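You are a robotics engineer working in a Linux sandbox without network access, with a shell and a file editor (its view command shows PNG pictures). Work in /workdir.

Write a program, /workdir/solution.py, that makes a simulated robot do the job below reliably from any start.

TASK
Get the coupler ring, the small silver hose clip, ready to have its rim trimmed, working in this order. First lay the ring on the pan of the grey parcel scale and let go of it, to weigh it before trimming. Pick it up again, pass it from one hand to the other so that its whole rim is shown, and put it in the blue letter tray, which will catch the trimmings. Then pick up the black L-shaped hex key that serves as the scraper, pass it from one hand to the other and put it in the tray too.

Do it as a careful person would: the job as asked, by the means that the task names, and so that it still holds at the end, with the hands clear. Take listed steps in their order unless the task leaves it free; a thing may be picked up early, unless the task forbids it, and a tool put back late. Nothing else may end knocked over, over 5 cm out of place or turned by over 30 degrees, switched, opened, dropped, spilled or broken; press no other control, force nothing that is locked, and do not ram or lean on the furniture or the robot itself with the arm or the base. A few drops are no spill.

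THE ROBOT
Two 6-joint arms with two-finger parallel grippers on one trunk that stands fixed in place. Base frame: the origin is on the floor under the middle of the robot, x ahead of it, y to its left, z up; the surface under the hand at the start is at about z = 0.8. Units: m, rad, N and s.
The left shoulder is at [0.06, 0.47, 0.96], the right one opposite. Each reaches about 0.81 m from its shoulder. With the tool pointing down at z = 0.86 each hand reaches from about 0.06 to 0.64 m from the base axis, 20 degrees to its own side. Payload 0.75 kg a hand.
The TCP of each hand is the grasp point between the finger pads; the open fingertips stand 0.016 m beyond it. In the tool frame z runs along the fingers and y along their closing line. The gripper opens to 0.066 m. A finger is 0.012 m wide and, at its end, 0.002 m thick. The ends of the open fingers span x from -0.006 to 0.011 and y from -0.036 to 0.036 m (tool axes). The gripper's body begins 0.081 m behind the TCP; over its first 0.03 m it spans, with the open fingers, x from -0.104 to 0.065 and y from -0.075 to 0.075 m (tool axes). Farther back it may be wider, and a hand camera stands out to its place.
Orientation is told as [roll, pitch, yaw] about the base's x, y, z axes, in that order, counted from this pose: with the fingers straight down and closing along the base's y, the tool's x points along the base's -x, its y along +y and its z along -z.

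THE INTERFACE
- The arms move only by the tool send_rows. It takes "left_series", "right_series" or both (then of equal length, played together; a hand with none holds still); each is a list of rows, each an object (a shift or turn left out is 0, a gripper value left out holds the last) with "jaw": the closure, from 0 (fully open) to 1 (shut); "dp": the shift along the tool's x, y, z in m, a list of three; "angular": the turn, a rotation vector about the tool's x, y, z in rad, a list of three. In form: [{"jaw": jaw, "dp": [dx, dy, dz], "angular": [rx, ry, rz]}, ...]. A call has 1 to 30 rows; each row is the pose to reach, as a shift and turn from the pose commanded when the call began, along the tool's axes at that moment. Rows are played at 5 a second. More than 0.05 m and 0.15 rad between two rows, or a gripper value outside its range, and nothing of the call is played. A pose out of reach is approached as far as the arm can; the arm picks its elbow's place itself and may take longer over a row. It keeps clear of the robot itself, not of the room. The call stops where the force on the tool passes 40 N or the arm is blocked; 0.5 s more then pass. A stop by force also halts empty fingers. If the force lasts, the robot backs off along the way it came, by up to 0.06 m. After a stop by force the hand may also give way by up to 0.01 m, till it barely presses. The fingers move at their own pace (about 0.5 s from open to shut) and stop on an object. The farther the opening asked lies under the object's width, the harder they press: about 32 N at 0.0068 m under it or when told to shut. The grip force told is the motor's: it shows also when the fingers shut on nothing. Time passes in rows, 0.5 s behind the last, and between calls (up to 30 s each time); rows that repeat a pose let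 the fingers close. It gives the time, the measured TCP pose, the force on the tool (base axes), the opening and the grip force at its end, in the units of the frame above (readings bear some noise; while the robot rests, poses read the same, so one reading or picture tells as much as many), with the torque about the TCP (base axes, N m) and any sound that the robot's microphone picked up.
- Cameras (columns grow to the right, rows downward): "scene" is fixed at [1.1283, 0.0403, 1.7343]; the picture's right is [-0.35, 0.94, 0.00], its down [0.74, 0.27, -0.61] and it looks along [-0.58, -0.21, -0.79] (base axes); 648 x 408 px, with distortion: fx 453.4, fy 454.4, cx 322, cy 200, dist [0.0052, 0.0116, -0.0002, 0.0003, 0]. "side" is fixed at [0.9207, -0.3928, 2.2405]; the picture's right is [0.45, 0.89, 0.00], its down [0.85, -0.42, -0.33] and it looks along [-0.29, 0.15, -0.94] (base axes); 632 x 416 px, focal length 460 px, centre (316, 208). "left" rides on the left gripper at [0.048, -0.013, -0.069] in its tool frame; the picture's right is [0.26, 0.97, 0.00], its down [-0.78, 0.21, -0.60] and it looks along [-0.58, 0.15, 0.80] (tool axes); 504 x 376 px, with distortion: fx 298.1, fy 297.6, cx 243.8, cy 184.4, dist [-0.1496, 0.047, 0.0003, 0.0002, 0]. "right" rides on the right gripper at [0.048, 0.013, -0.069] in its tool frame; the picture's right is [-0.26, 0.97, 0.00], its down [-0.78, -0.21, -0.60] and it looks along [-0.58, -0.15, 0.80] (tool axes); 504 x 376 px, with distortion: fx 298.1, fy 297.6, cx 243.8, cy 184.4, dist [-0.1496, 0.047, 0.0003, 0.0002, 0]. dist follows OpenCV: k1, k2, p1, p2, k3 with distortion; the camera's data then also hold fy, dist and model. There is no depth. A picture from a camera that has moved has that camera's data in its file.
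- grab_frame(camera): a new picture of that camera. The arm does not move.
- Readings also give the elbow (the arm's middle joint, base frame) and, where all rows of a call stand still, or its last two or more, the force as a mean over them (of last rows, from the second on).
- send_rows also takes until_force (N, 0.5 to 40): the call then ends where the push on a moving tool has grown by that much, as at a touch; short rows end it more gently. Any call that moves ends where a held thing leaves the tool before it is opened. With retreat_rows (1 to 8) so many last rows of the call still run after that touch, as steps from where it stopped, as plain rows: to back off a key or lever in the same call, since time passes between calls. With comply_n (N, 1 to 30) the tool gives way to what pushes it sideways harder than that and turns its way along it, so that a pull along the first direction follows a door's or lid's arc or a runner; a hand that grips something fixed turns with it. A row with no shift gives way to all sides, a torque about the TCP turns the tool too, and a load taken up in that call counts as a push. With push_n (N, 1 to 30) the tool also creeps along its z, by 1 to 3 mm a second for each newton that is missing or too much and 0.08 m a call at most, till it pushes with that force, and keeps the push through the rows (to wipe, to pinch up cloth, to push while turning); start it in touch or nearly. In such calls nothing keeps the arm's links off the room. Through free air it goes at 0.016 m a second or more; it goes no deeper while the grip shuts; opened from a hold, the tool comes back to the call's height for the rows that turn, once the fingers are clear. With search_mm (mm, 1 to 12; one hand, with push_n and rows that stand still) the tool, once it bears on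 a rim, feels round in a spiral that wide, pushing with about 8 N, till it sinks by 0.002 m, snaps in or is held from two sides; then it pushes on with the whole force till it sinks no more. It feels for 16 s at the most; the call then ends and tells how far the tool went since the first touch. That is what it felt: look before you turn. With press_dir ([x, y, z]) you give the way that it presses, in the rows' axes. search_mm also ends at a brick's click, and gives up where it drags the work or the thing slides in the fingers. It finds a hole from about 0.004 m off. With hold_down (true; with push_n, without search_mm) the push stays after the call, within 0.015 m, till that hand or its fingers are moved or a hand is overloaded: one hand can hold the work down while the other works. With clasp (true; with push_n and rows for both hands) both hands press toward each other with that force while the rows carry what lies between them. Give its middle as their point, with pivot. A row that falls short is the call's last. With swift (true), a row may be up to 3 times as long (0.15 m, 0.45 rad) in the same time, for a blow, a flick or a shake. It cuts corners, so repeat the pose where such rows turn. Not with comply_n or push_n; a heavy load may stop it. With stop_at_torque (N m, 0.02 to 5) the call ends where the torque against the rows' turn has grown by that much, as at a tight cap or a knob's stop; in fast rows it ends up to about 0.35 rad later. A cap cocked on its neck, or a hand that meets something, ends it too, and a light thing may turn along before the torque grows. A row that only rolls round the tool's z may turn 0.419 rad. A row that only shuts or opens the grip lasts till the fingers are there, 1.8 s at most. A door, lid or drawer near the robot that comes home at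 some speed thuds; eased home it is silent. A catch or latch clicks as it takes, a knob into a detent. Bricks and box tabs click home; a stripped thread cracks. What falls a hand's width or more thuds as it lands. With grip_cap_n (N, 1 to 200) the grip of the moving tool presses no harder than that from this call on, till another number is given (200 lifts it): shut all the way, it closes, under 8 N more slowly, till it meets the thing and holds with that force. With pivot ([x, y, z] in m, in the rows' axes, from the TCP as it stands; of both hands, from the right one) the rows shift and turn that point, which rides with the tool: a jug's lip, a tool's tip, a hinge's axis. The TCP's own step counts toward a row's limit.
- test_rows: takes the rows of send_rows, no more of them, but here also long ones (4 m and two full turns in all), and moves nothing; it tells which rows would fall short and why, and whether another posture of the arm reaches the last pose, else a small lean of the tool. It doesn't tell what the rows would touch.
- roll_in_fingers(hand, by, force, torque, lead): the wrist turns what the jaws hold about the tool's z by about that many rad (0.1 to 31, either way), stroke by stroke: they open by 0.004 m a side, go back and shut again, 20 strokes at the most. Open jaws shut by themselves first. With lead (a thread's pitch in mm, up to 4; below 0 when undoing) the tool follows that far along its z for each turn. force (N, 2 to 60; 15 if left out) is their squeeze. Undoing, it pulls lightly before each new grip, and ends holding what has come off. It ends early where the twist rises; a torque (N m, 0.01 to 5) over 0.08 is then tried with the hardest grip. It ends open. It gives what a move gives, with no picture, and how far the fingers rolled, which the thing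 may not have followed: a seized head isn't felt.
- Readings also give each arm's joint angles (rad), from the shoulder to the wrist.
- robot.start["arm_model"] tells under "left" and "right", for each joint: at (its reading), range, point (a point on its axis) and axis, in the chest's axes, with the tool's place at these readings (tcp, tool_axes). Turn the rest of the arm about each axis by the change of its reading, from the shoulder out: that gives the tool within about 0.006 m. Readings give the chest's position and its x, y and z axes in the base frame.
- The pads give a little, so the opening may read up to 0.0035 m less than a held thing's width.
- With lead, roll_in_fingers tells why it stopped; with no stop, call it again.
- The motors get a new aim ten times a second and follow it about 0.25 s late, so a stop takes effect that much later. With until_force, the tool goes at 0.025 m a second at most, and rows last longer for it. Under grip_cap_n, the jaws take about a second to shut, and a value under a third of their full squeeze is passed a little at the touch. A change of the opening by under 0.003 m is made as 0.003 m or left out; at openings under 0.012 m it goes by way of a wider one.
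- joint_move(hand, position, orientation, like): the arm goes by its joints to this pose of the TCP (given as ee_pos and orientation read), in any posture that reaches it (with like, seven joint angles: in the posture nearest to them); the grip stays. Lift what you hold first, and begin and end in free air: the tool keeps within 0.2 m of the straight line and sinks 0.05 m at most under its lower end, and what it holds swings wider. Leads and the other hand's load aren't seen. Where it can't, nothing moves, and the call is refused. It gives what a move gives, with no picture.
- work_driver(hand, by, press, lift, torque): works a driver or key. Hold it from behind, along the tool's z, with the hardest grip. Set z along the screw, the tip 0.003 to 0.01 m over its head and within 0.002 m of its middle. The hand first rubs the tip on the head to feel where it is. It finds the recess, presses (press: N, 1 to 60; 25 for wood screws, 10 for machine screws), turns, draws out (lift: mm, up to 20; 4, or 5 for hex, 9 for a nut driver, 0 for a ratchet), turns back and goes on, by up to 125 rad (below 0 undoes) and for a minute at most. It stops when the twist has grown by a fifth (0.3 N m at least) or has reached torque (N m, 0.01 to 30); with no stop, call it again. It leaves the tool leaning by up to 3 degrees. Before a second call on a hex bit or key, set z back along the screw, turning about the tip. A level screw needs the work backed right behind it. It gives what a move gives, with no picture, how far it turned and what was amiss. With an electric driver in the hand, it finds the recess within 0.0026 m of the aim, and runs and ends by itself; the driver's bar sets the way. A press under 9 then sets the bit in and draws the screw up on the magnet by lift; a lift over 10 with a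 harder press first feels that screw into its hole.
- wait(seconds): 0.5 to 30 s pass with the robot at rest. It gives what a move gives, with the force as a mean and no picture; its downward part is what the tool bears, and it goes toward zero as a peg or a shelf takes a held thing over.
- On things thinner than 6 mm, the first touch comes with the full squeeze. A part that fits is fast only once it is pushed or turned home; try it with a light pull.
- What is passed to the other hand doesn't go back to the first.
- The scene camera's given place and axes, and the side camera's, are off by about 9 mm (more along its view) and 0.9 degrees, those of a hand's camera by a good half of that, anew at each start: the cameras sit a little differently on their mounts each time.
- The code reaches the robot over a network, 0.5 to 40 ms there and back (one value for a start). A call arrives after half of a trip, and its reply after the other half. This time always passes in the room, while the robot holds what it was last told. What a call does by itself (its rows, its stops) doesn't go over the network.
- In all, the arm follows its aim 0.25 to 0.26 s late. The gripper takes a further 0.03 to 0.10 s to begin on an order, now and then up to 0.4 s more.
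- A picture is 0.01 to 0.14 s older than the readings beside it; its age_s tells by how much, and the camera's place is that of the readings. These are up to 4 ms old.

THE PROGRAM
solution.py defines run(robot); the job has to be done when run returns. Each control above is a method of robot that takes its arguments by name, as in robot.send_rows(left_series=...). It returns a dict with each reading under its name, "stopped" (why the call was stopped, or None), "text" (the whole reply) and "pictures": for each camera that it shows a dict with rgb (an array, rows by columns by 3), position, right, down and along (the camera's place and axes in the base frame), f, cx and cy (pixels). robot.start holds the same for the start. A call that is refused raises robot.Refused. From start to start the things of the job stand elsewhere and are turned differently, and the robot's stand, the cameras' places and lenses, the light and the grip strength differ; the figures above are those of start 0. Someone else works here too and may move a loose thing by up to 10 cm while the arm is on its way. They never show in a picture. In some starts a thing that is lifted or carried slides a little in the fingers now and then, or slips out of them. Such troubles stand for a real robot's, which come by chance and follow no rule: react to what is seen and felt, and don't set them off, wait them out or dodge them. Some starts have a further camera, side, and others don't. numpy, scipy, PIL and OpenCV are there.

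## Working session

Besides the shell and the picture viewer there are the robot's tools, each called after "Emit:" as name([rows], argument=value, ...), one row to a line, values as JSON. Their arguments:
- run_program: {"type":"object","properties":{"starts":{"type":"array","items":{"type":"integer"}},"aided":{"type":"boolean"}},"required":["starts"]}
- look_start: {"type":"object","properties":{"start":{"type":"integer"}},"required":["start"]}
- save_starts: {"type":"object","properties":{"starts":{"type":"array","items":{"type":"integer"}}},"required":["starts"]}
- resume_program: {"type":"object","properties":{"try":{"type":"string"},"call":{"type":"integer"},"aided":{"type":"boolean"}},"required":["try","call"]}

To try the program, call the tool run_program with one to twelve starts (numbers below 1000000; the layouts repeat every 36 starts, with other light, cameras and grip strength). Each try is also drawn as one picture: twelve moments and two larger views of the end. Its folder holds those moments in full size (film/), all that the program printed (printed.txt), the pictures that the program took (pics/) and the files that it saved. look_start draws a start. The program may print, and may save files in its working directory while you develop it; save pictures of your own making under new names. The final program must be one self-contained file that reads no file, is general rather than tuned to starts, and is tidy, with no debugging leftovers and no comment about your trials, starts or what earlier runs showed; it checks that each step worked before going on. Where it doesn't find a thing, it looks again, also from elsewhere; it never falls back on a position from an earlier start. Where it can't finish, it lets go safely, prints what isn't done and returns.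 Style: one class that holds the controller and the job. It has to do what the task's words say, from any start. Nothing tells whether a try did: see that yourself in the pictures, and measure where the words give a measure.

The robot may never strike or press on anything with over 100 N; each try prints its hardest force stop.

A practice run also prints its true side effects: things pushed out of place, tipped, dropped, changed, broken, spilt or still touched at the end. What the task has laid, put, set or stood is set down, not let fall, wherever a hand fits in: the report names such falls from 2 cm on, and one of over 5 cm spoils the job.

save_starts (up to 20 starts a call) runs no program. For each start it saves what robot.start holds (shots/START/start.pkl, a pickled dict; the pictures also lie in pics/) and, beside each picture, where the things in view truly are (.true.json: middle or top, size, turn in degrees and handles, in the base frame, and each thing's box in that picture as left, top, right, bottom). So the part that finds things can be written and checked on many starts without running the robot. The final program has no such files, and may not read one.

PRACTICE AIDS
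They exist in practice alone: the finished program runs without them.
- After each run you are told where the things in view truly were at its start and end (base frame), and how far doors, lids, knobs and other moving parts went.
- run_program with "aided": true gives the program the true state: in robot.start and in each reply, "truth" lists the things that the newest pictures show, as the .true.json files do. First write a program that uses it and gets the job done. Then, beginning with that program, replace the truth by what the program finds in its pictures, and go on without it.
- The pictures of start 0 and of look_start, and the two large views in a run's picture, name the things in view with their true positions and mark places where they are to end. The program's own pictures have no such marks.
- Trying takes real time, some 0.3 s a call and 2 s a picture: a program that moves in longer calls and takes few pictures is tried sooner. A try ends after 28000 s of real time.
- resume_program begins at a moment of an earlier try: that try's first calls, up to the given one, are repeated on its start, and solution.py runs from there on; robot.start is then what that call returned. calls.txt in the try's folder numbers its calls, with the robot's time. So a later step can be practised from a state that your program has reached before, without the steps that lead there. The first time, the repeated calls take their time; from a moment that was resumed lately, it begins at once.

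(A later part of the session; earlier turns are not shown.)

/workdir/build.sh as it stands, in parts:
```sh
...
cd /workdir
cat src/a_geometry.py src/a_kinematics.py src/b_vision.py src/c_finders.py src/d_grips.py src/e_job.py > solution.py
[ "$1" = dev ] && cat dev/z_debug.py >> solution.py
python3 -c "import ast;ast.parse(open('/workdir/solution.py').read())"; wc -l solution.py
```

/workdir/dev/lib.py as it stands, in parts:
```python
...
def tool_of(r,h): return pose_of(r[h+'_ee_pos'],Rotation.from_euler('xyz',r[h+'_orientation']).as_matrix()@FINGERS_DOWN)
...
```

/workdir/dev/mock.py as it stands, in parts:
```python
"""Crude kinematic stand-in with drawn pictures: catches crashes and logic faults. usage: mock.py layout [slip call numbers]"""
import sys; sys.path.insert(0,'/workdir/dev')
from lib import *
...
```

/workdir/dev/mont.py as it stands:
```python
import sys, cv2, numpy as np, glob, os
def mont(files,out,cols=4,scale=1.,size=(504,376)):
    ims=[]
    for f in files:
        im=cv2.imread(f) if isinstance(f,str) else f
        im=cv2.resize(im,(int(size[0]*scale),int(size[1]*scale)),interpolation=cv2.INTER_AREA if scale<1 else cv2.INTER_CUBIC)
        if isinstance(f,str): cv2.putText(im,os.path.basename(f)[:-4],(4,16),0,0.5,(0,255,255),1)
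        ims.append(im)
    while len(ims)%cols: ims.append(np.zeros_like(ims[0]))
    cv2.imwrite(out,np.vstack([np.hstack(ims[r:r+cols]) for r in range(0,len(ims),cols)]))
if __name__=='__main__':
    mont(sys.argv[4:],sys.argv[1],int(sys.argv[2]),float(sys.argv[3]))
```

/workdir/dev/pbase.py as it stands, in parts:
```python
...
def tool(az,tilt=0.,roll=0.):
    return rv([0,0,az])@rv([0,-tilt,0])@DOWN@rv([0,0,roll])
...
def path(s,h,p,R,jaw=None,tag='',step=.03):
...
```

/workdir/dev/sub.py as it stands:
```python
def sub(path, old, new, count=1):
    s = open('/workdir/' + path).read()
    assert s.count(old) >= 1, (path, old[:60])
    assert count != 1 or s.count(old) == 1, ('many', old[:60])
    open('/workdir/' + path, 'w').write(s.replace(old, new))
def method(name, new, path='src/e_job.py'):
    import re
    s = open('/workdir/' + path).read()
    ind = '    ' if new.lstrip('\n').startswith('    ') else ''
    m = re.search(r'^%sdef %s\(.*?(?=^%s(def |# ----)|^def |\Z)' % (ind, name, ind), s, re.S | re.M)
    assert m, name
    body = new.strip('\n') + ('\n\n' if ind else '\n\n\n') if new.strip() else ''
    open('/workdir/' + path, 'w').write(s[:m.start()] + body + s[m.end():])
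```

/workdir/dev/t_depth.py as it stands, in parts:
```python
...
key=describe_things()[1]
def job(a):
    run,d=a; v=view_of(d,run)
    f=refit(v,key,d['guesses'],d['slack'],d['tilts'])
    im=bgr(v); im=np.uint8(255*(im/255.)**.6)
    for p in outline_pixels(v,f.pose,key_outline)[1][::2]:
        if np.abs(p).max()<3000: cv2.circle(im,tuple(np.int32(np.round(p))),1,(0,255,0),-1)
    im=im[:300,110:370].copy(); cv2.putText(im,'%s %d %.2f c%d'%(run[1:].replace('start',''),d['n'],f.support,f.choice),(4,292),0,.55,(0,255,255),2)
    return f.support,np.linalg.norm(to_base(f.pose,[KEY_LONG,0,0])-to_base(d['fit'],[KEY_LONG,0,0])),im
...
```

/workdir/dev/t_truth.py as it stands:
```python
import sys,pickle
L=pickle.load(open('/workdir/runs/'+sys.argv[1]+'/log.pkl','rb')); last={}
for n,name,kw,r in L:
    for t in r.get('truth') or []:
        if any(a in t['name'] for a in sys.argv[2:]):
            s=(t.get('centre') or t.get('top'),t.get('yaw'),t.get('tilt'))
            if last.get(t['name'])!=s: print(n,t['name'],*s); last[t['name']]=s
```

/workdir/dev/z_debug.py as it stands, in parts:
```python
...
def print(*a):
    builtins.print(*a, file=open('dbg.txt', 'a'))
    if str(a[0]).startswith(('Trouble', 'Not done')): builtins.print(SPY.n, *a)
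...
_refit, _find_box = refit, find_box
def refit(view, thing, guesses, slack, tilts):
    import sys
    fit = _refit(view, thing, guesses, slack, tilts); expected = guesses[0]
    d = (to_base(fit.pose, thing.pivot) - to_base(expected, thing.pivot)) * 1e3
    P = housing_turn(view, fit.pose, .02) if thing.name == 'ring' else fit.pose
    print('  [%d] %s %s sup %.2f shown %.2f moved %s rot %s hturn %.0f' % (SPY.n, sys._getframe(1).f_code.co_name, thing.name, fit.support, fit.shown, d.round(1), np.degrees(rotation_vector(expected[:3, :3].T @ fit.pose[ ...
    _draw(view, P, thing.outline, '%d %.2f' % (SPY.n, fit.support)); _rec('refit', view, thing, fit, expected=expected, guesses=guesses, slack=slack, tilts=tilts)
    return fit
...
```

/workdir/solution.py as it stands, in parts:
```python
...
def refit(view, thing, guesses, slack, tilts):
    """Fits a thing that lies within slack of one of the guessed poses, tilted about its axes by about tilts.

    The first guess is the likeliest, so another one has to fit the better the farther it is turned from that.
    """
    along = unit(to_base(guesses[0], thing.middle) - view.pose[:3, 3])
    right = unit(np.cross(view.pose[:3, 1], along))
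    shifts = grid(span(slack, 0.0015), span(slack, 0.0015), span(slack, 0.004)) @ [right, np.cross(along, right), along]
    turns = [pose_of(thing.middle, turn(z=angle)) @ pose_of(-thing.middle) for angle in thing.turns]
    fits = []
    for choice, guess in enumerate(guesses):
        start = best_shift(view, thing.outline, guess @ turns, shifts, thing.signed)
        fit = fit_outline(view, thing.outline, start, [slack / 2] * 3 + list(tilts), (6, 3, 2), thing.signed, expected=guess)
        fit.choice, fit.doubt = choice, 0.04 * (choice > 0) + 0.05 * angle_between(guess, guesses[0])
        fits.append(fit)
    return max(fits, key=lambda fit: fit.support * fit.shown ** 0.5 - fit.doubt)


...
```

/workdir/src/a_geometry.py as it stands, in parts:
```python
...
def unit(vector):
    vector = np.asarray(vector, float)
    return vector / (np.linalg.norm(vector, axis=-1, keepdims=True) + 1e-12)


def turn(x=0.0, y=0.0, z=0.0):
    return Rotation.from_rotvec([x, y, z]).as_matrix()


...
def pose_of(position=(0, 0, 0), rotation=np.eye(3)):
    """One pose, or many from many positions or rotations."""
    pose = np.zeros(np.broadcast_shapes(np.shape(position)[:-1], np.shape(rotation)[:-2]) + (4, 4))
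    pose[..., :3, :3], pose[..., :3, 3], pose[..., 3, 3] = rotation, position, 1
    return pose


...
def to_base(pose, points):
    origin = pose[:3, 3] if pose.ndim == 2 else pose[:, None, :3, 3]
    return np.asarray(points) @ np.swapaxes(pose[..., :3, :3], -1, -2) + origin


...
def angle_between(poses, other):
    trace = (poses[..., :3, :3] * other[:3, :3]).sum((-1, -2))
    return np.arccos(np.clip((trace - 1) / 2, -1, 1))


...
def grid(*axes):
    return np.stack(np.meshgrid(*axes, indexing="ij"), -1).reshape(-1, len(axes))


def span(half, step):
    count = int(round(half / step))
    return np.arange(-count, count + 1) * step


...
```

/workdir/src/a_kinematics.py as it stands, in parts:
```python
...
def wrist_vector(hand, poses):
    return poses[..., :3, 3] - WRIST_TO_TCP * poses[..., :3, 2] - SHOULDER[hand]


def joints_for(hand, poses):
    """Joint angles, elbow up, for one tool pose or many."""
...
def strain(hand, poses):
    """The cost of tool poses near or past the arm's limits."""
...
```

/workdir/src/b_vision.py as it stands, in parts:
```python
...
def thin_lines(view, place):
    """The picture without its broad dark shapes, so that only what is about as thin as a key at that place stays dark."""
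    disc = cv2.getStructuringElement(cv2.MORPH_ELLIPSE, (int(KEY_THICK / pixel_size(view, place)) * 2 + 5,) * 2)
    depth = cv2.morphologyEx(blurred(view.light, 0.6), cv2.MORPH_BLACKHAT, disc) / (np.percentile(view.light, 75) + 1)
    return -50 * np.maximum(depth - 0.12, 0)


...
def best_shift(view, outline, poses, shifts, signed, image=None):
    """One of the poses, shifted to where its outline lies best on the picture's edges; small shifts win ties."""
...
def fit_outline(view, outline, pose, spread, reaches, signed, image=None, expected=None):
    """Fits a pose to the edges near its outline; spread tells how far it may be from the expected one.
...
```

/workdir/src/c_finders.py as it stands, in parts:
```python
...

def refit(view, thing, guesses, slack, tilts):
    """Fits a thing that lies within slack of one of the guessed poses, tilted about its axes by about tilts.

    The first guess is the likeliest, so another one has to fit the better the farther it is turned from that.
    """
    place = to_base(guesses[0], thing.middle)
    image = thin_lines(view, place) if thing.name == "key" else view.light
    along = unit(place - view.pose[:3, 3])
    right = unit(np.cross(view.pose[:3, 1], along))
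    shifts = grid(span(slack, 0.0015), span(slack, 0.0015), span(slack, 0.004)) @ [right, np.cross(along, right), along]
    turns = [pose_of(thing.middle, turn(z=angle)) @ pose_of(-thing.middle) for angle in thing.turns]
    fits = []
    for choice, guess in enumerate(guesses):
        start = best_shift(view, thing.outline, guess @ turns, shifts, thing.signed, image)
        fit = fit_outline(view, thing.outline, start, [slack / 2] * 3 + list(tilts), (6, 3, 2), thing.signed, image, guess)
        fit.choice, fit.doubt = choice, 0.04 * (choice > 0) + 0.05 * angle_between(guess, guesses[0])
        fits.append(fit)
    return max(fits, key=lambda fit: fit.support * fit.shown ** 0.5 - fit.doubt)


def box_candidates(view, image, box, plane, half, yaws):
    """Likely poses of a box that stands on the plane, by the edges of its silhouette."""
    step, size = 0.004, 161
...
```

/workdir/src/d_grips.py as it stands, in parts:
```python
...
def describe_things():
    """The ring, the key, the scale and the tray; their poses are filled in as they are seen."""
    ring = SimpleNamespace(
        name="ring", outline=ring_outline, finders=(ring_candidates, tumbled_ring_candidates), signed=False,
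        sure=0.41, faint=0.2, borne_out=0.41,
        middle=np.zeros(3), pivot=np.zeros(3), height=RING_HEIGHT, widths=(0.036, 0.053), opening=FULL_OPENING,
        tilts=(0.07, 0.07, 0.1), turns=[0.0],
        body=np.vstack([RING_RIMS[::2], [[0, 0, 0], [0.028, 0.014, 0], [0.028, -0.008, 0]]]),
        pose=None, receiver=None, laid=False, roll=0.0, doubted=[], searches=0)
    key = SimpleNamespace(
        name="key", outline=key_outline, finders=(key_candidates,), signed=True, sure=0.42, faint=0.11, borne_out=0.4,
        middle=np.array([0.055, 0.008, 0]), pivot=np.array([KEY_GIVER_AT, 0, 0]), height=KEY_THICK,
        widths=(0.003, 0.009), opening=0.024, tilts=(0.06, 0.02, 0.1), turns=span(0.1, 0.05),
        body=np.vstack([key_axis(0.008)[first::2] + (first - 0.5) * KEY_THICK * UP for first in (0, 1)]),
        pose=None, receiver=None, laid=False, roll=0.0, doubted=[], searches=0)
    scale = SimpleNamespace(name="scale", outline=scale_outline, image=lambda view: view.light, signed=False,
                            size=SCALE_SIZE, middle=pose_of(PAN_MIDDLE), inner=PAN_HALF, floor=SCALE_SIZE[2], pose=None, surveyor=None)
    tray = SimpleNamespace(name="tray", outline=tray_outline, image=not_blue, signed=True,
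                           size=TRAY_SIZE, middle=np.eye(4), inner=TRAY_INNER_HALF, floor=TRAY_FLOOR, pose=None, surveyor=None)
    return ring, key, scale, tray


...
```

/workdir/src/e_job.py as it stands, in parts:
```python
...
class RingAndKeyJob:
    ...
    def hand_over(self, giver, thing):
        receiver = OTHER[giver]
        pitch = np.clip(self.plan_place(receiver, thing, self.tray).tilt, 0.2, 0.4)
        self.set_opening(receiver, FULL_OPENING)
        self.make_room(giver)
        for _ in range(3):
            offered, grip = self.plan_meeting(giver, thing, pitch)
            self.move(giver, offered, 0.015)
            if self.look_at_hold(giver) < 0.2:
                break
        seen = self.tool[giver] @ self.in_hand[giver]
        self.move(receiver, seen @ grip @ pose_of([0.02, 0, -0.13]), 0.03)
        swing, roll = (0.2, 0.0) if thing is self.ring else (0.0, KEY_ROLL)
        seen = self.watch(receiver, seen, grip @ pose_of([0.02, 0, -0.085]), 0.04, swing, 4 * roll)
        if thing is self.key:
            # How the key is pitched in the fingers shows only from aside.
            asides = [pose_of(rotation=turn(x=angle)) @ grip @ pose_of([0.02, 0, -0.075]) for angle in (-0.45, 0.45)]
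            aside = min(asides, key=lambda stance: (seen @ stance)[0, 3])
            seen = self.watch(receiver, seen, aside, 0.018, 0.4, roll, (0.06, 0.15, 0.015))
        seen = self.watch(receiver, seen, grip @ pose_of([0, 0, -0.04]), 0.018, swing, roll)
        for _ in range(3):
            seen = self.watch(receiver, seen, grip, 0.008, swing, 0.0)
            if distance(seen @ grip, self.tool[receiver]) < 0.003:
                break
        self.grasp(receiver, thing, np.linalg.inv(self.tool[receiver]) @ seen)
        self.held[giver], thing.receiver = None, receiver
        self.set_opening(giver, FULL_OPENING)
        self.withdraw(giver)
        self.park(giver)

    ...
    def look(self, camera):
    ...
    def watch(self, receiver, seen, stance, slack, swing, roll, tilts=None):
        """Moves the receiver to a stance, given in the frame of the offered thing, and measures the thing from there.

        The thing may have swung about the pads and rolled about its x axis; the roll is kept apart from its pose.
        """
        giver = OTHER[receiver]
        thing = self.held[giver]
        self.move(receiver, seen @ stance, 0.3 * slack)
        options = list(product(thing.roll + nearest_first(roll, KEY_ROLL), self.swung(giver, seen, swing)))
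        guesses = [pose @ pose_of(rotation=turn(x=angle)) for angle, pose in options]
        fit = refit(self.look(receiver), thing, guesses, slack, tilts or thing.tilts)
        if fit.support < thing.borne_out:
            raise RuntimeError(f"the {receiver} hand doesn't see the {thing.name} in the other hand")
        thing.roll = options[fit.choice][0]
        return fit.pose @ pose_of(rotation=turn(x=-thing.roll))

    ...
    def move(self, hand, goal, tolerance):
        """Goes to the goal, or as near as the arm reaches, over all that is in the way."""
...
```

View /workdir/v/a.png

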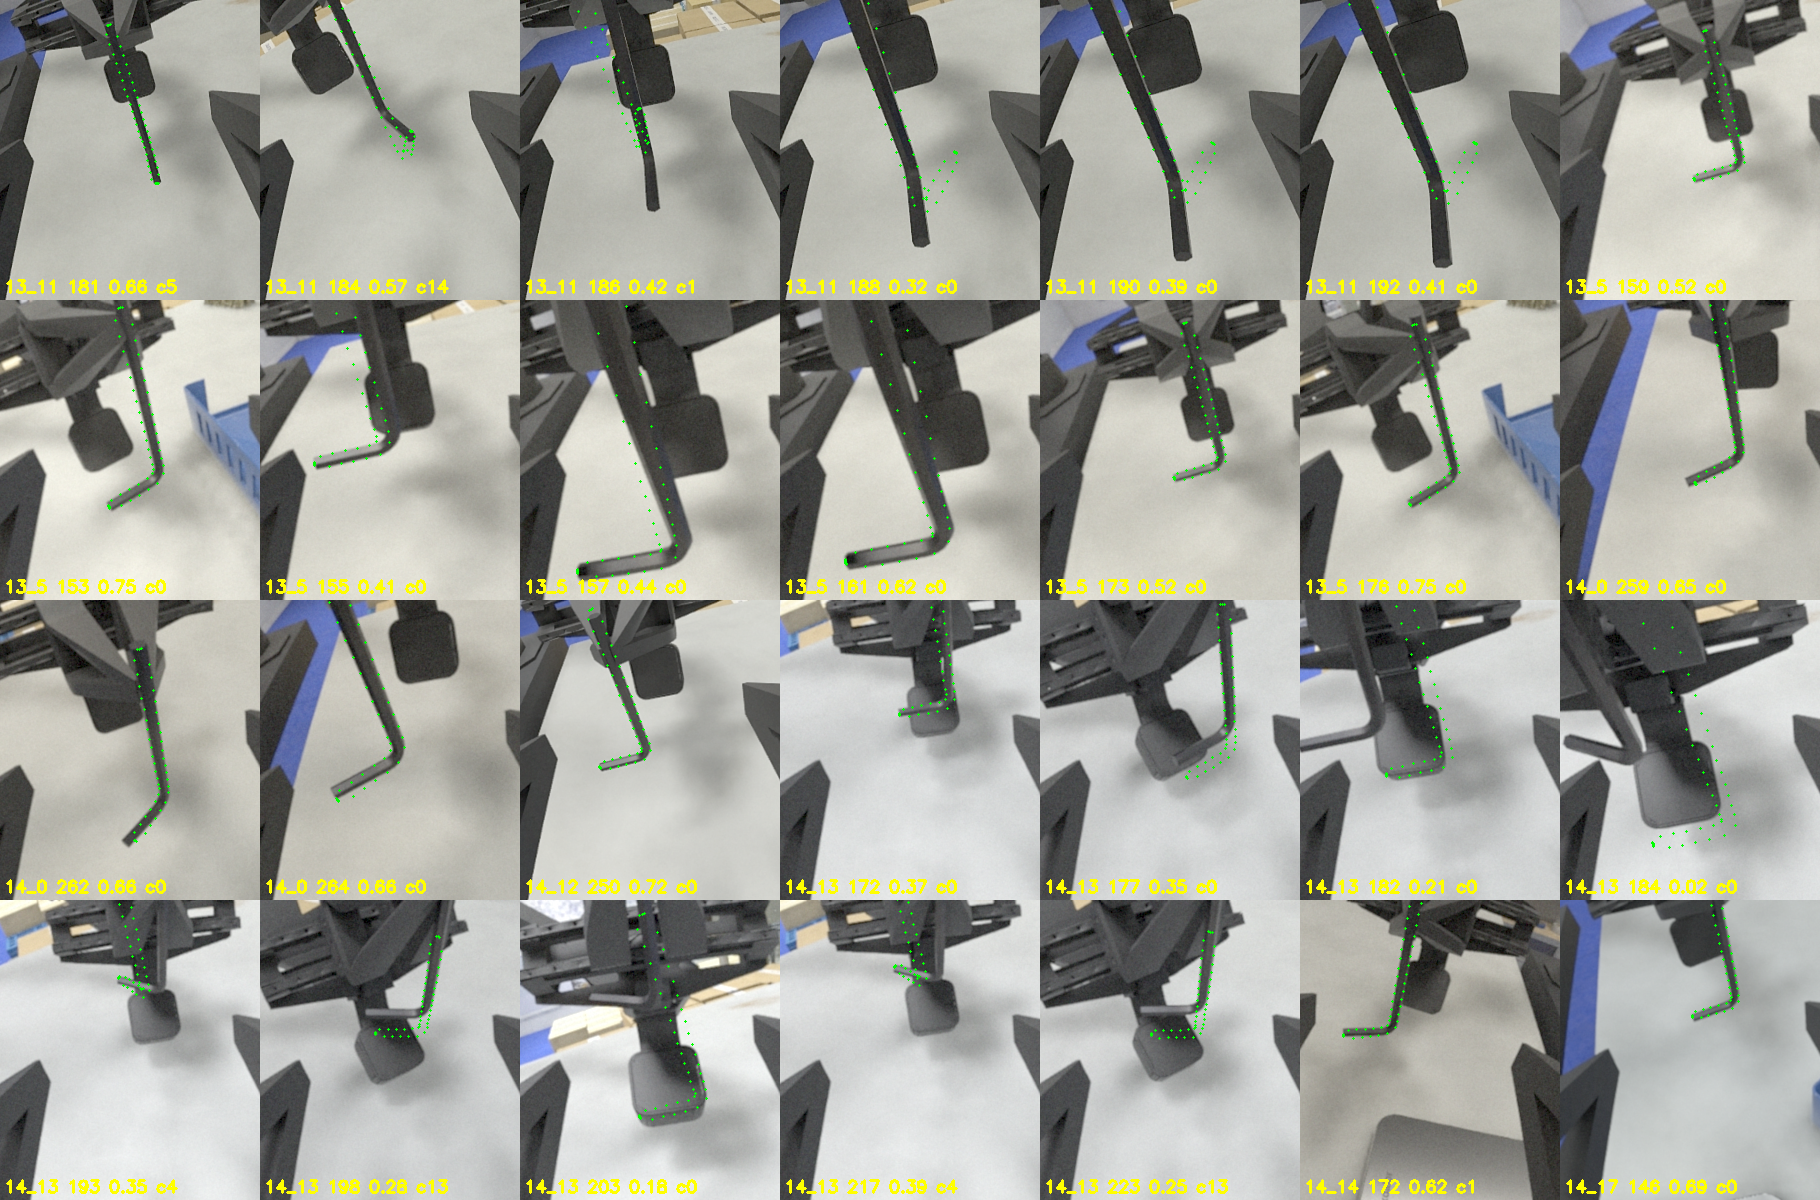

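```bash
cd /workdir && python3 - <<'E'
import sys; sys.path.insert(0,'/workdir/dev')
from sub import *
method('refit','''
def refit(view, thing, guesses, slack, tilts):
    """Fits a thing that lies within slack of one of the guessed poses, tilted about its axes by about tilts.

    The first guess is the likeliest, so another one has to fit the better the farther it is turned from that.
    The key is sought and judged among thin lines alone, as the hands are black too.
    """
    place = to_base(guesses[0], thing.middle)
    image = thin_lines(view, place) if thing.name == "key" else view.light
    along = unit(place - view.pose[:3, 3])
    right = unit(np.cross(view.pose[:3, 1], along))
    shifts = grid(span(slack, 0.0015), span(slack, 0.0015), span(slack, 0.004)) @ [right, np.cross(along, right), along]
    turns = [pose_of(thing.middle, turn(z=angle)) @ pose_of(-thing.middle) for angle in thing.turns]
    spread, fits = [slack / 2] * 3 + list(tilts), []
    for choice, guess in enumerate(guesses):
        pose = best_shift(view, thing.outline, guess @ turns, shifts, thing.signed, image)
        pose = fit_outline(view, thing.outline, pose, spread, (6, 3, 2), thing.signed, expected=guess).pose
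        fit = fit_outline(view, thing.outline, pose, spread, (), thing.signed, image)
        fit.choice, fit.doubt = choice, 0.04 * (choice > 0) + 0.05 * angle_between(guess, guesses[0])
        fits.append(fit)
    return max(fits, key=lambda fit: fit.support * fit.shown ** 0.5 - fit.doubt)
''','src/c_finders.py')
E
python3 dev/t_depth.py '01[34]'; cp v/a.png v/b.png; python3 dev/t_depth.py '01[34]' lying
```

```text
013_start10 146:0.72>0.68 148:0.84>0.78 150:0.69>0.68 152:0.73>0.74 154:0.74>0.74
013_start11 181:0.69>0.65(19) 184:0.71>0.56(43) 186:0.46>0.32(4) 188:0.50>0.37 190:0.55>0.40 192:0.58>0.42
013_start4 168:0.87>0.86 171:0.79>0.70 173:0.66>0.67 175:0.80>0.74 177:0.79>0.75 179:0.81>0.75
013_start5 150:0.52>0.48(6) 153:0.82>0.73(24) 155:0.56>0.40(6) 157:0.53>0.40(8) 161:0.52>0.60(7) 173:0.56>0.51(4) 176:0.79>0.75(5) 178:0.65>0.49 180:0.69>0.65
013_start6 155:0.79>0.74 157:0.82>0.82 159:0.79>0.79 161:0.79>0.79 163:0.86>0.84
014_start0 236:0.80>0.69 239:0.85>0.77 242:0.87>0.81 244:0.88>0.83 247:0.93>0.89 259:0.69>0.65 262:0.71>0.61 264:0.76>0.64(7) 266:0.67>0.62 268:0.68>0.60 270:0.64>0.59
014_start12 250:0.82>0.71 252:0.84>0.79 254:0.86>0.83 256:0.88>0.84
014_start13 172:0.59>0.38(50) 177:0.55>0.34(5) 182:0.49>0.12(17) 184:0.40>0.15 193:0.49>0.35(44) 198:0.47>0.24(15) 203:0.47>0.08(9) 217:0.47>0.38(49) 223:0.49>0.30(16) 275:0.79>0.60 278:0.87>0.82 280:0.75>0.63 282:0.82>0.73
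014_start14 172:0.79>0.61 175:0.88>0.81 177:0.66>0.54 180:0.77>0.69
014_start15 146:0.89>0.83 149:0.81>0.72 151:0.77>0.73 154:0.87>0.83 159:0.88>0.84
014_start17 146:0.81>0.67 149:0.86>0.82 151:0.74>0.70 153:0.81>0.77
013_start10 123:0.91>0.90 126:0.90>0.92(5) 129:0.87>0.91(7)
013_start11 159:0.75>0.53(6) 161:0.73>0.51(8) 164:0.72>0.44
013_start4 117:0.92>0.92 119:0.21>0.03(50) 124:0.91>0.90 126:0.90>0.89(5) 129:0.87>0.90(7) 146:0.91>0.90(9) 148:0.91>0.86 151:0.89>0.91(4)
013_start5 125:0.91>0.91 128:0.88>0.91(6) 131:0.88>0.91(8)
013_start6 136:0.91>0.93 138:0.91>0.93 141:0.90>0.90
014_start0 187:0.92>0.92 191:0.94>0.93 194:0.93>0.92 213:0.92>0.93 217:0.93>0.92 221:0.92>0.92
014_start12 226:0.79>0.89(20) 228:0.88>0.86 230:0.91>0.91 233:0.89>0.90
014_start13 151:0.90>0.89 153:0.81>0.76 156:0.90>0.86 257:0.92>0.90 259:0.93>0.91 262:0.93>0.92
014_start14 114:0.92>0.92 116:0.90>0.89 119:0.84>0.85 149:0.91>0.92 151:0.75>0.90 154:0.90>0.91
014_start15 124:0.92>0.93 127:0.90>0.92 130:0.87>0.87
014_start17 124:0.76>0.88(3) 126:0.85>0.88(3) 129:0.84>0.87(4)
```

```bash
cd /workdir && python3 - <<'E'
import sys; sys.path.insert(0,'/workdir/dev')
from sub import *
F='src/c_finders.py'
sub(F,'def refit(view, thing, guesses, slack, tilts):','def refit(view, thing, guesses, slack, tilts, image=None):')
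sub(F,'''    The key is sought and judged among thin lines alone, as the hands are black too.
''','''    With an image, the thing is sought and judged in that, and only measured in the picture itself.
''')
sub(F,'''    place = to_base(guesses[0], thing.middle)
    image = thin_lines(view, place) if thing.name == "key" else view.light
    along = unit(place - view.pose[:3, 3])
''','''    along = unit(to_base(guesses[0], thing.middle) - view.pose[:3, 3])
''')
E='src/e_job.py'
sub(E,'''        self.move(receiver, seen @ stance, 0.3 * slack)
''','''        self.move(receiver, seen @ stance, 0.3 * slack)
        view = self.look(receiver)
        image = thin_lines(view, to_base(seen, thing.middle)) if thing is self.key else None
''')
sub(E,'refit(self.look(receiver), thing, guesses, slack, tilts or thing.tilts)','refit(view, thing, guesses, slack, tilts or thing.tilts, image)')
sub(E,'''        thing = self.held[giver]
        self.move(receiver, seen @ stance''','''        thing = self.held[giver]
        if np.abs(joints_for(receiver, seen @ stance) - joints_for(receiver, self.tool[receiver])).max() > 2:
            raise RuntimeError(f"the {receiver} arm would have to swing round to get at the {thing.name}")
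        self.move(receiver, seen @ stance''')
sub(E,'aside = min(asides, key=lambda stance: (seen @ stance)[0, 3])','aside = min(asides, key=lambda stance: 100 * (seen @ stance)[0, 3] + strain(receiver, seen @ stance))')
sub('src/d_grips.py','faint=0.11, borne_out=0.4','faint=0.11, borne_out=0.43')
sub('dev/z_debug.py','def refit(view, thing, guesses, slack, tilts):','def refit(view, thing, guesses, slack, tilts, image=None):')
sub('dev/z_debug.py','_refit(view, thing, guesses, slack, tilts)','_refit(view, thing, guesses, slack, tilts, image)')
sub('dev/t_depth.py',"d['slack'],d['tilts'])","d['slack'],d['tilts'],None if len(sys.argv)>2 else thin_lines(v,to_base(d['guesses'][0],key.middle)))")
E
sed -n '/pick_up.*key/,$p' runs/014_start0/dbg.txt | cut -c1-135 | head -42; python3 dev/t_truth.py 014_start0 key | tail -22; python3 dev/mont.py v/a.png 4 .9 runs/014_start0/ov_{187,191,194,208,221,236,244,247}.jpg
```

```text
[182] t287 pick_up left key
  [187] look_closer key sup 0.92 shown 1.00 moved [20.6 -3.5 -1.2] rot [-0. -1.  2.] hturn 2
  [191] look_closer key sup 0.94 shown 1.00 moved [ 2.3  1.  -1.7] rot [-1. -1.  1.] hturn 1
  [194] look_closer key sup 0.93 shown 1.00 moved [ 1.5  0.1 -3.1] rot [-1. -2.  0.] hturn 0
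  [201] touched, off goal mm [-0.2 -0.5  4.3] tilt 5
Trouble in passing the key and putting it in the tray: the left hand shut to 0.0000 m, so not on the key
[202] t314 recover 
[204] t318 find key
  [208] sight key q 0.89 sup 0.90 shown 1.00 at [ 0.279 -0.091  0.806] off [-16.   8.   6.]
[208] t327 survey right tray
    box now [ 0.748 -0.167]
[208] t327 pick_up left key
  [213] look_closer key sup 0.92 shown 1.00 moved [ 13.  -11.9  -1.1] rot [ 0. -1.  1.] hturn 1
  [217] look_closer key sup 0.93 shown 1.00 moved [ 3.1  0.8 -2.1] rot [-1. -1.  1.] hturn 1
  [221] look_closer key sup 0.92 shown 1.00 moved [ 0.9  0.2 -2.2] rot [-1. -1.  0.] hturn 0
  [227] touched, off goal mm [-1.9 -1.2  1.7] tilt 5
  [228] grasp w 0.0044 in hand [20.5 -0.  14.5]
[230] t356 hand_over left key
  [236] watch key sup 0.80 shown 0.90 moved [ 19.8 -10.8  14. ] rot [2. 0. 3.] hturn 3
  [239] watch key sup 0.85 shown 1.00 moved [ -2.3 -13.8  -7.5] rot [-24.  -4.   2.] hturn 2
  [242] watch key sup 0.87 shown 0.84 moved [4.1 3.6 5.9] rot [ 3.  0. -2.] hturn -2
  [244] watch key sup 0.88 shown 0.94 moved [-5.1 -0.5 -2.9] rot [ 1.  0. -0.] hturn -0
  [247] watch key sup 0.93 shown 0.90 moved [ 0.8 -0.5 -0.2] rot [-0.  0.  0.] hturn 0
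Trouble in passing the key and putting it in the tray: the right hand shut to 0.0030 m, so not on the key
[248] t390 recover 
[251] t394 hand_over left key
  [259] watch key sup 0.69 shown 0.94 moved [19.5  0.6  3.2] rot [1. 0. 2.] hturn 2
  [262] watch key sup 0.71 shown 1.00 moved [  1.  -20.1  -8.6] rot [ 1. -5.  0.] hturn 0
  [264] watch key sup 0.76 shown 0.81 moved [ 0.2 -8.  13.1] rot [28.  1. -3.] hturn -2
  [266] watch key sup 0.67 shown 0.91 moved [-3.3 -0.2  1.3] rot [-3.  0. -0.] hturn -0
  [268] watch key sup 0.68 shown 0.91 moved [-0.4  1.2  0.5] rot [-1. -0. -0.] hturn -0
  [270] watch key sup 0.64 shown 0.90 moved [-0.5  0.3  0.2] rot [ 0. -0. -0.] hturn -0
  [271] grasp w 0.0046 in hand [56.6 -2.2 -2.1]
[275] t436 put right key tray
  place cost 15.1 tilt -20 at [ 0.615 -0.14   0.833]
  [285] touched, off goal mm [-2.2 -0.2 -5.8] tilt 20
[287] t452 find key
  [290] sight key q 1.00 sup 0.75 shown 1.00 at [ 0.601 -0.116  0.806] off [-5. 15. -1.]
  [290] box tray sup 0.95 shown 0.20 at [ 0.743 -0.174  0.8  ] tilt 0.1
Done: passing the key and putting it in the tray
[290] t455 find ring
  [292] sight ring q 1.01 sup 0.57 shown 1.00 at [ 0.677 -0.186  0.809] off [16.  0. 14.]
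251 hex key [0.403, 0.06, 0.975] 80.0 87
253 hex key [0.402, 0.06, 0.975] 80.0 87
254 hex key [0.402, 0.06, 0.976] 80.0 87
255 hex key [0.395, -0.013, 0.969] 88.0 87
256 hex key [0.395, -0.013, 0.97] 87.0 87
258 hex key [0.395, -0.014, 0.97] 86.0 87
260 hex key [0.395, -0.014, 0.969] 87.0 87
263 hex key [0.395, -0.014, 0.968] 88.0 87
267 hex key [0.395, -0.014, 0.968] 89.0 87
271 hex key [0.397, -0.014, 0.968] 83.0 87
272 hex key [0.397, -0.014, 0.968] 82.0 87
273 hex key [0.397, -0.013, 0.968] 81.0 87
274 hex key [0.397, -0.013, 0.968] 80.0 87
277 hex key [0.592, -0.131, 0.911] -107.0 147
278 hex key [0.601, -0.129, 0.839] -107.0 141
279 hex key [0.602, -0.127, 0.83] -107.0 144
280 hex key [0.603, -0.123, 0.823] -106.0 151
281 hex key [0.604, -0.121, 0.818] -107.0 154
282 hex key [0.604, -0.121, 0.818] -107.0 155
284 hex key [0.605, -0.12, 0.818] -107.0 155
285 hex key [0.603, -0.122, 0.82] -107.0 154
286 hex key [0.6, -0.12, 0.806] -107.0 180
```

View /workdir/v/a.png

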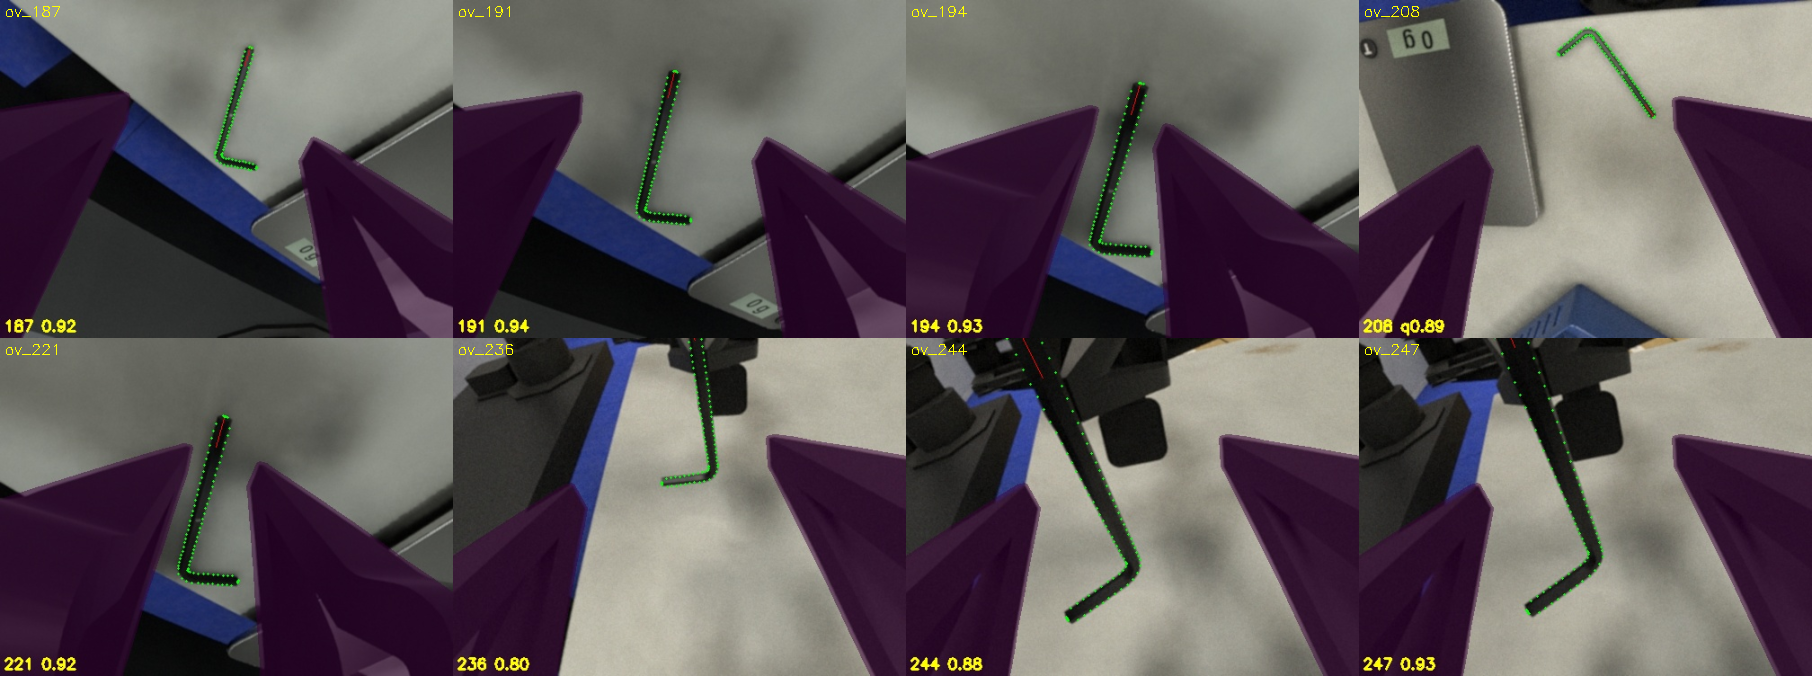

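```bash
cd /workdir && python3 - <<'E'
import sys; sys.path.insert(0,'dev')
from lib import *
L=pickle.load(open('runs/014_start0/log.pkl','rb'))
for a,b in ((192,203),(219,229)):
  for n,name,kw,r in L[a:b]:
    if 'left_ee_pos' in r:
        h='left'; T=tool_of(r,h); k=[t for t in r.get('truth') or [] if t['name']=='hex key']
        print(n,T[:3,3].round(4),'%.4f'%np.linalg.norm(wrist_vector(h,T)),np.round(r[h+'_wrist_force']),r[h+'_gripper_width'],[(t['centre'],t['yaw'],t['tilt']) for t in k], np.round(kw['left_series'][-1]['dp'],4))
E
```

```text
193 [ 0.3187 -0.0685  0.8254] 0.5857 [ 5. -6.  5.] 0.0242 [([0.303, -0.105, 0.802], -147.0, 0)] [-0.0048 -0.0128  0.055 ]
195 [ 0.3199 -0.074   0.8309] 0.5874 [  6. -12.   1.] 0.0242 [([0.303, -0.105, 0.802], -147.0, 0)] [-0.0024  0.0078 -0.0131]
196 [ 0.319  -0.0727  0.8257] 0.5859 [ 4. -5.  5.] 0.0242 [([0.303, -0.105, 0.802], -147.0, 0)] [ 0.0004 -0.0047  0.0126]
197 [ 0.3183 -0.0714  0.8185] 0.5859 [-12.  25.   1.] 0.0242 [([0.303, -0.105, 0.802], -147.0, 0)] [ 0.0002 -0.0007  0.0039]
198 [ 0.3181 -0.0712  0.8167] 0.5857 [-6. 13.  4.] 0.0242 [([0.303, -0.105, 0.802], -147.0, 0)] [0.0001 0.0002 0.004 ]
199 [ 0.3181 -0.0715  0.816 ] 0.5859 [-13.  28.   6.] 0.0248 [([0.303, -0.105, 0.802], -147.0, 0)] [0.0001 0.0003 0.0041]
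200 [ 0.3183 -0.0718  0.816 ] 0.5862 [-11.  23.  10.] 0.0252 [([0.303, -0.105, 0.802], -147.0, 0)] [ 0.     -0.0004  0.004 ]
201 [ 0.3187 -0.0726  0.8177] 0.5873 [-13.  26.   0.] 0.0242 [([0.303, -0.105, 0.802], -147.0, 0)] [-0.      0.0012 -0.0114]
202 [ 0.319  -0.0732  0.8197] 0.5879 [-10.  22.   1.] 0.0 [([0.306, -0.109, 0.802], -147.0, 0)] [ 0. -0.  0.]
203 [ 0.3183 -0.0728  0.8177] 0.5872 [  8. -18.   1.] 0.016 [([0.306, -0.109, 0.802], -147.0, 0)] [-0. -0.  0.]
220 [ 0.3235 -0.0745  0.8317] 0.5909 [ 2. -5.  6.] 0.0242 [([0.306, -0.109, 0.802], -147.0, 0)] [ 0.0015 -0.0025  0.0067]
222 [ 0.3209 -0.0782  0.8268] 0.5922 [-13.  27.   0.] 0.0242 [([0.306, -0.109, 0.802], -147.0, 0)] [-0.0046  0.0028  0.0012]
223 [ 0.3202 -0.0768  0.8215] 0.5915 [-13.  29.   0.] 0.0242 [([0.306, -0.109, 0.802], -147.0, 0)] [ 0.0008 -0.0018  0.0056]
224 [ 0.3183 -0.077   0.8177] 0.5917 [-8. 15.  2.] 0.0242 [([0.306, -0.109, 0.802], -147.0, 0)] [ 0.0007 -0.0003  0.004 ]
225 [ 0.3197 -0.078   0.816 ] 0.5909 [ 10. -21.  12.] 0.025 [([0.306, -0.109, 0.802], -147.0, 0)] [0.0017 0.0002 0.004 ]
226 [ 0.3198 -0.0779  0.8161] 0.5902 [  8. -20.  14.] 0.0251 [([0.306, -0.109, 0.802], -147.0, 0)] [ 0.0013 -0.0007  0.0039]
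227 [ 0.3194 -0.0776  0.8161] 0.5900 [-4.  6.  3.] 0.0244 [([0.306, -0.109, 0.802], -147.0, 0)] [-0.      0.0009 -0.0084]
228 [ 0.3208 -0.0764  0.8169] 0.5915 [-0. -2.  5.] 0.0044 [([0.307, -0.109, 0.803], -148.0, 0)] [-0. -0.  0.]
229 [ 0.3196 -0.0759  0.8568] 0.5956 [-1.  0. -9.] 0.0044 [([0.306, -0.108, 0.843], -147.0, 0)] [-0.0027  0.0099 -0.0678]
```

```bash
cd /workdir && grep -h -B1 "grasp w 0.00" runs/01[034]*/dbg.txt | grep -A1 watch | grep grasp | awk '{printf "%s ",$4}'; echo; sed -n '/slipped/,/Done: weigh/p' runs/014_start12/dbg.txt | cut -c1-125 | head -50; python3 dev/t_truth.py 014_start12 clip | sed -n '1,12p'; ls runs/014_start12/ov_0[3-9]*.jpg | xargs -n1 basename | tr '\n' ' '
```

```text
0.0042 0.0037 0.0047 0.0041 0.0033 0.0044 0.0040 0.0036 0.0042 0.0041 0.0046 0.0038 0.0034 0.0031 0.0046 0.0048 
Trouble in weighing the ring: the ring slipped out of the left hand
[31] t56 recover 
[33] t58 find ring
  [36] sight ring q 0.57 sup 0.65 shown 1.00 at [0.443 0.108 0.806] off [-1.  1.  0.]
[36] t62 survey left scale
    box now [ 0.295 -0.244]
[36] t62 pick_up left ring
  [38] look_closer ring sup 0.68 shown 1.00 moved [12.7  0.8  9.1] rot [ 0. -2. -0.] hturn -4
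  [41] look_closer ring sup 0.42 shown 1.00 moved [-10.5   8.4 -13. ] rot [ 0. -1. -0.] hturn 4
  [43] look_closer ring sup 0.17 shown 1.00 moved [-0.8  7.3  8.1] rot [-0.  0.  0.] hturn -164
Trouble in weighing the ring: the ring is no longer where it was
[43] t83 recover 
[44] t86 find ring
  [46] sight ring q 0.69 sup 0.75 shown 1.00 at [0.468 0.146 0.809] off [22. 29.  7.]
[46] t89 survey left scale
    box now [ 0.295 -0.244]
[46] t89 pick_up left ring
  [48] look_closer ring sup 0.59 shown 1.00 moved [ -0.2  17.3 -11.3] rot [-1. -3.  0.] hturn 0
  [50] look_closer ring sup 0.42 shown 1.00 moved [-2.4 -2.3  6.6] rot [0. 0. 0.] hturn 12
  [52] look_closer ring sup 0.40 shown 1.00 moved [ 1.6 -0.2  0. ] rot [-0. -1. -0.] hturn 4
Trouble in weighing the ring: the ring is no longer where it was
[52] t105 recover 
[53] t108 find ring
  [55] sight ring q 0.68 sup 0.71 shown 1.00 at [0.469 0.145 0.811] off [  4. -16.  10.]
[55] t110 survey left scale
    box now [ 0.295 -0.244]
[55] t110 pick_up left ring
  [58] look_closer ring sup 0.69 shown 1.00 moved [10.6  7.8 10.3] rot [0. 1. 0.] hturn -4
  [61] look_closer ring sup 0.49 shown 1.00 moved [ -9.4  11.1 -16.3] rot [-1. -1.  0.] hturn 8
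  [63] look_closer ring sup 0.57 shown 1.00 moved [ 1.6  1.4 -1.6] rot [-2. -4. -0.] hturn -4
  [65] look_closer ring sup 0.40 shown 1.00 moved [-2.3 -2.4  2. ] rot [-0.  0.  0.] hturn -12
Trouble in weighing the ring: the ring is no longer where it was
[65] t138 recover 
[66] t140 find ring
  [68] sight ring q 0.68 sup 0.73 shown 1.00 at [0.469 0.145 0.813] off [ -3. -20.  14.]
[68] t143 survey left scale
    box now [ 0.295 -0.244]
[68] t143 pick_up left ring
  [71] look_closer ring sup 0.68 shown 1.00 moved [7.1 5.3 5.4] rot [ 1. -1. -0.] hturn -4
  [74] look_closer ring sup 0.55 shown 1.00 moved [ -5.   14.1 -12.7] rot [-1. -3.  0.] hturn 8
  [76] look_closer ring sup 0.40 shown 1.00 moved [-3.2 -2.5  2.7] rot [ 0. -0. -0.] hturn 8
Trouble in weighing the ring: the ring is no longer where it was
[76] t168 recover 
[77] t171 find ring
  [79] sight ring q 0.67 sup 0.72 shown 1.00 at [0.469 0.145 0.814] off [ -2. -20.  15.]
[79] t174 survey left scale
    box now [ 0.295 -0.244]
[79] t174 pick_up left ring
  [82] look_closer ring sup 0.69 shown 1.00 moved [9.8 8.  8. ] rot [ 0. -1. -1.] hturn -5
  [85] look_closer ring sup 0.41 shown 1.00 moved [ -9.9  10.6 -11. ] rot [-0. -1. -0.] hturn 8
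1 hose clip [0.439, 0.102, 0.806] -30.0 0
28 hose clip [0.439, 0.1, 0.806] -30.0 2
29 hose clip [0.451, 0.106, 0.806] -35.0 0
42 hose clip [0.474, 0.152, 0.806] -39.0 0
96 hose clip [0.473, 0.152, 0.807] -39.0 1
97 hose clip [0.473, 0.155, 0.919] -38.0 1
100 hose clip [0.294, -0.224, 0.912] -137.0 7
101 hose clip [0.293, -0.224, 0.912] -137.0 7
105 hose clip [0.282, -0.225, 0.827] -141.0 8
106 hose clip [0.28, -0.229, 0.827] -141.0 8
107 hose clip [0.281, -0.23, 0.826] -141.0 6
108 hose clip [0.281, -0.231, 0.826] -141.0 5
ov_036.jpg ov_038.jpg ov_041.jpg ov_043.jpg ov_046.jpg ov_048.jpg ov_050.jpg ov_052.jpg ov_055.jpg ov_058.jpg ov_061.jpg ov_063.jpg ov_065.jpg ov_068.jpg ov_071.jpg ov_074.jpg ov_076.jpg ov_079.jpg ov_082.jpg ov_085.jpg ov_087.jpg ov_098.jpg 
```

```bash
cd /workdir && python3 dev/mont.py v/a.png 4 .9 runs/014_start12/ov_{046,048,050,052,058,061,065,076}.jpg; head -12 runs/014_start12/dbg.txt | cut -c1-125;  sed -n '/\[85\]/,/Done: weigh/p' runs/014_start12/dbg.txt | cut -c1-125 | head -20
```

```text
  [4] box scale sup 0.82 shown 1.00 at [ 0.269 -0.247  0.799] tilt 0.3
  [4] box scale sup 0.83 shown 1.00 at [ 0.269 -0.246  0.799] tilt 0.1
  [4] box tray sup 0.88 shown 0.85 at [ 0.666 -0.164  0.804] tilt 0.5
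  [4] box tray sup 0.89 shown 0.85 at [ 0.666 -0.165  0.803] tilt 0.3
[4] t2 survey right tray
  [7] box tray sup 0.90 shown 0.64 at [ 0.703 -0.17   0.795] tilt 2.2
    box now [ 0.71  -0.174]
[7] t13 survey left scale
  [10] box scale sup 0.82 shown 1.00 at [ 0.292 -0.239  0.804] tilt 1.8
    box now [ 0.295 -0.244]
Done: getting ready
[10] t20 find ring
  [85] look_closer ring sup 0.41 shown 1.00 moved [ -9.9  10.6 -11. ] rot [-0. -1. -0.] hturn 8
  [87] look_closer ring sup 0.42 shown 1.00 moved [-3.3 -2.2 -0.6] rot [1. 0. 0.] hturn 8
  [95] touched, off goal mm [-0.1 -0.7 -1.6] tilt 30
  [96] grasp w 0.0389 in hand [ 3.5  0.  12.5]
  [98] look_at_hold ring sup 0.52 shown 0.74 moved [0.9 0.6 0.3] rot [-1. -0.  0.] hturn 140
[98] t212 put left ring scale
  place cost 6.4 tilt 40 at [ 0.294 -0.213  0.838]
  [102] look_at_hold ring sup 0.56 shown 0.74 moved [ 0.5 -2.1 -0.6] rot [-1. -0. -0.] hturn 44
  place cost 6.4 tilt 40 at [ 0.286 -0.213  0.838]
  [103] look_at_hold ring sup 0.59 shown 0.74 moved [-0.  -1.3 -0.3] rot [-1.  0.  0.] hturn 4
  place cost 6.0 tilt 40 at [ 0.286 -0.213  0.838]
  [104] look_at_hold ring sup 0.60 shown 0.74 moved [-0.4 -1.  -0.2] rot [-1. -0.  0.] hturn -168
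  [109] touched, off goal mm [-1.8  1.  -2.2] tilt 40
[111] t229 find ring
  [115] sight ring q 0.92 sup 0.58 shown 1.00 at [ 0.279 -0.235  0.826] off [ -8. -13.   2.]
  [115] box scale sup 0.77 shown 0.65 at [ 0.32  -0.25   0.798] tilt 1.6
Trouble in weighing the ring: the ring hasn't come to lie in its place at the scale
[115] t237 recover 
[116] t238 find ring
  [117] sight ring q 1.04 sup 0.62 shown 1.00 at [ 0.279 -0.235  0.825] off [-0. -0. -1.]
```

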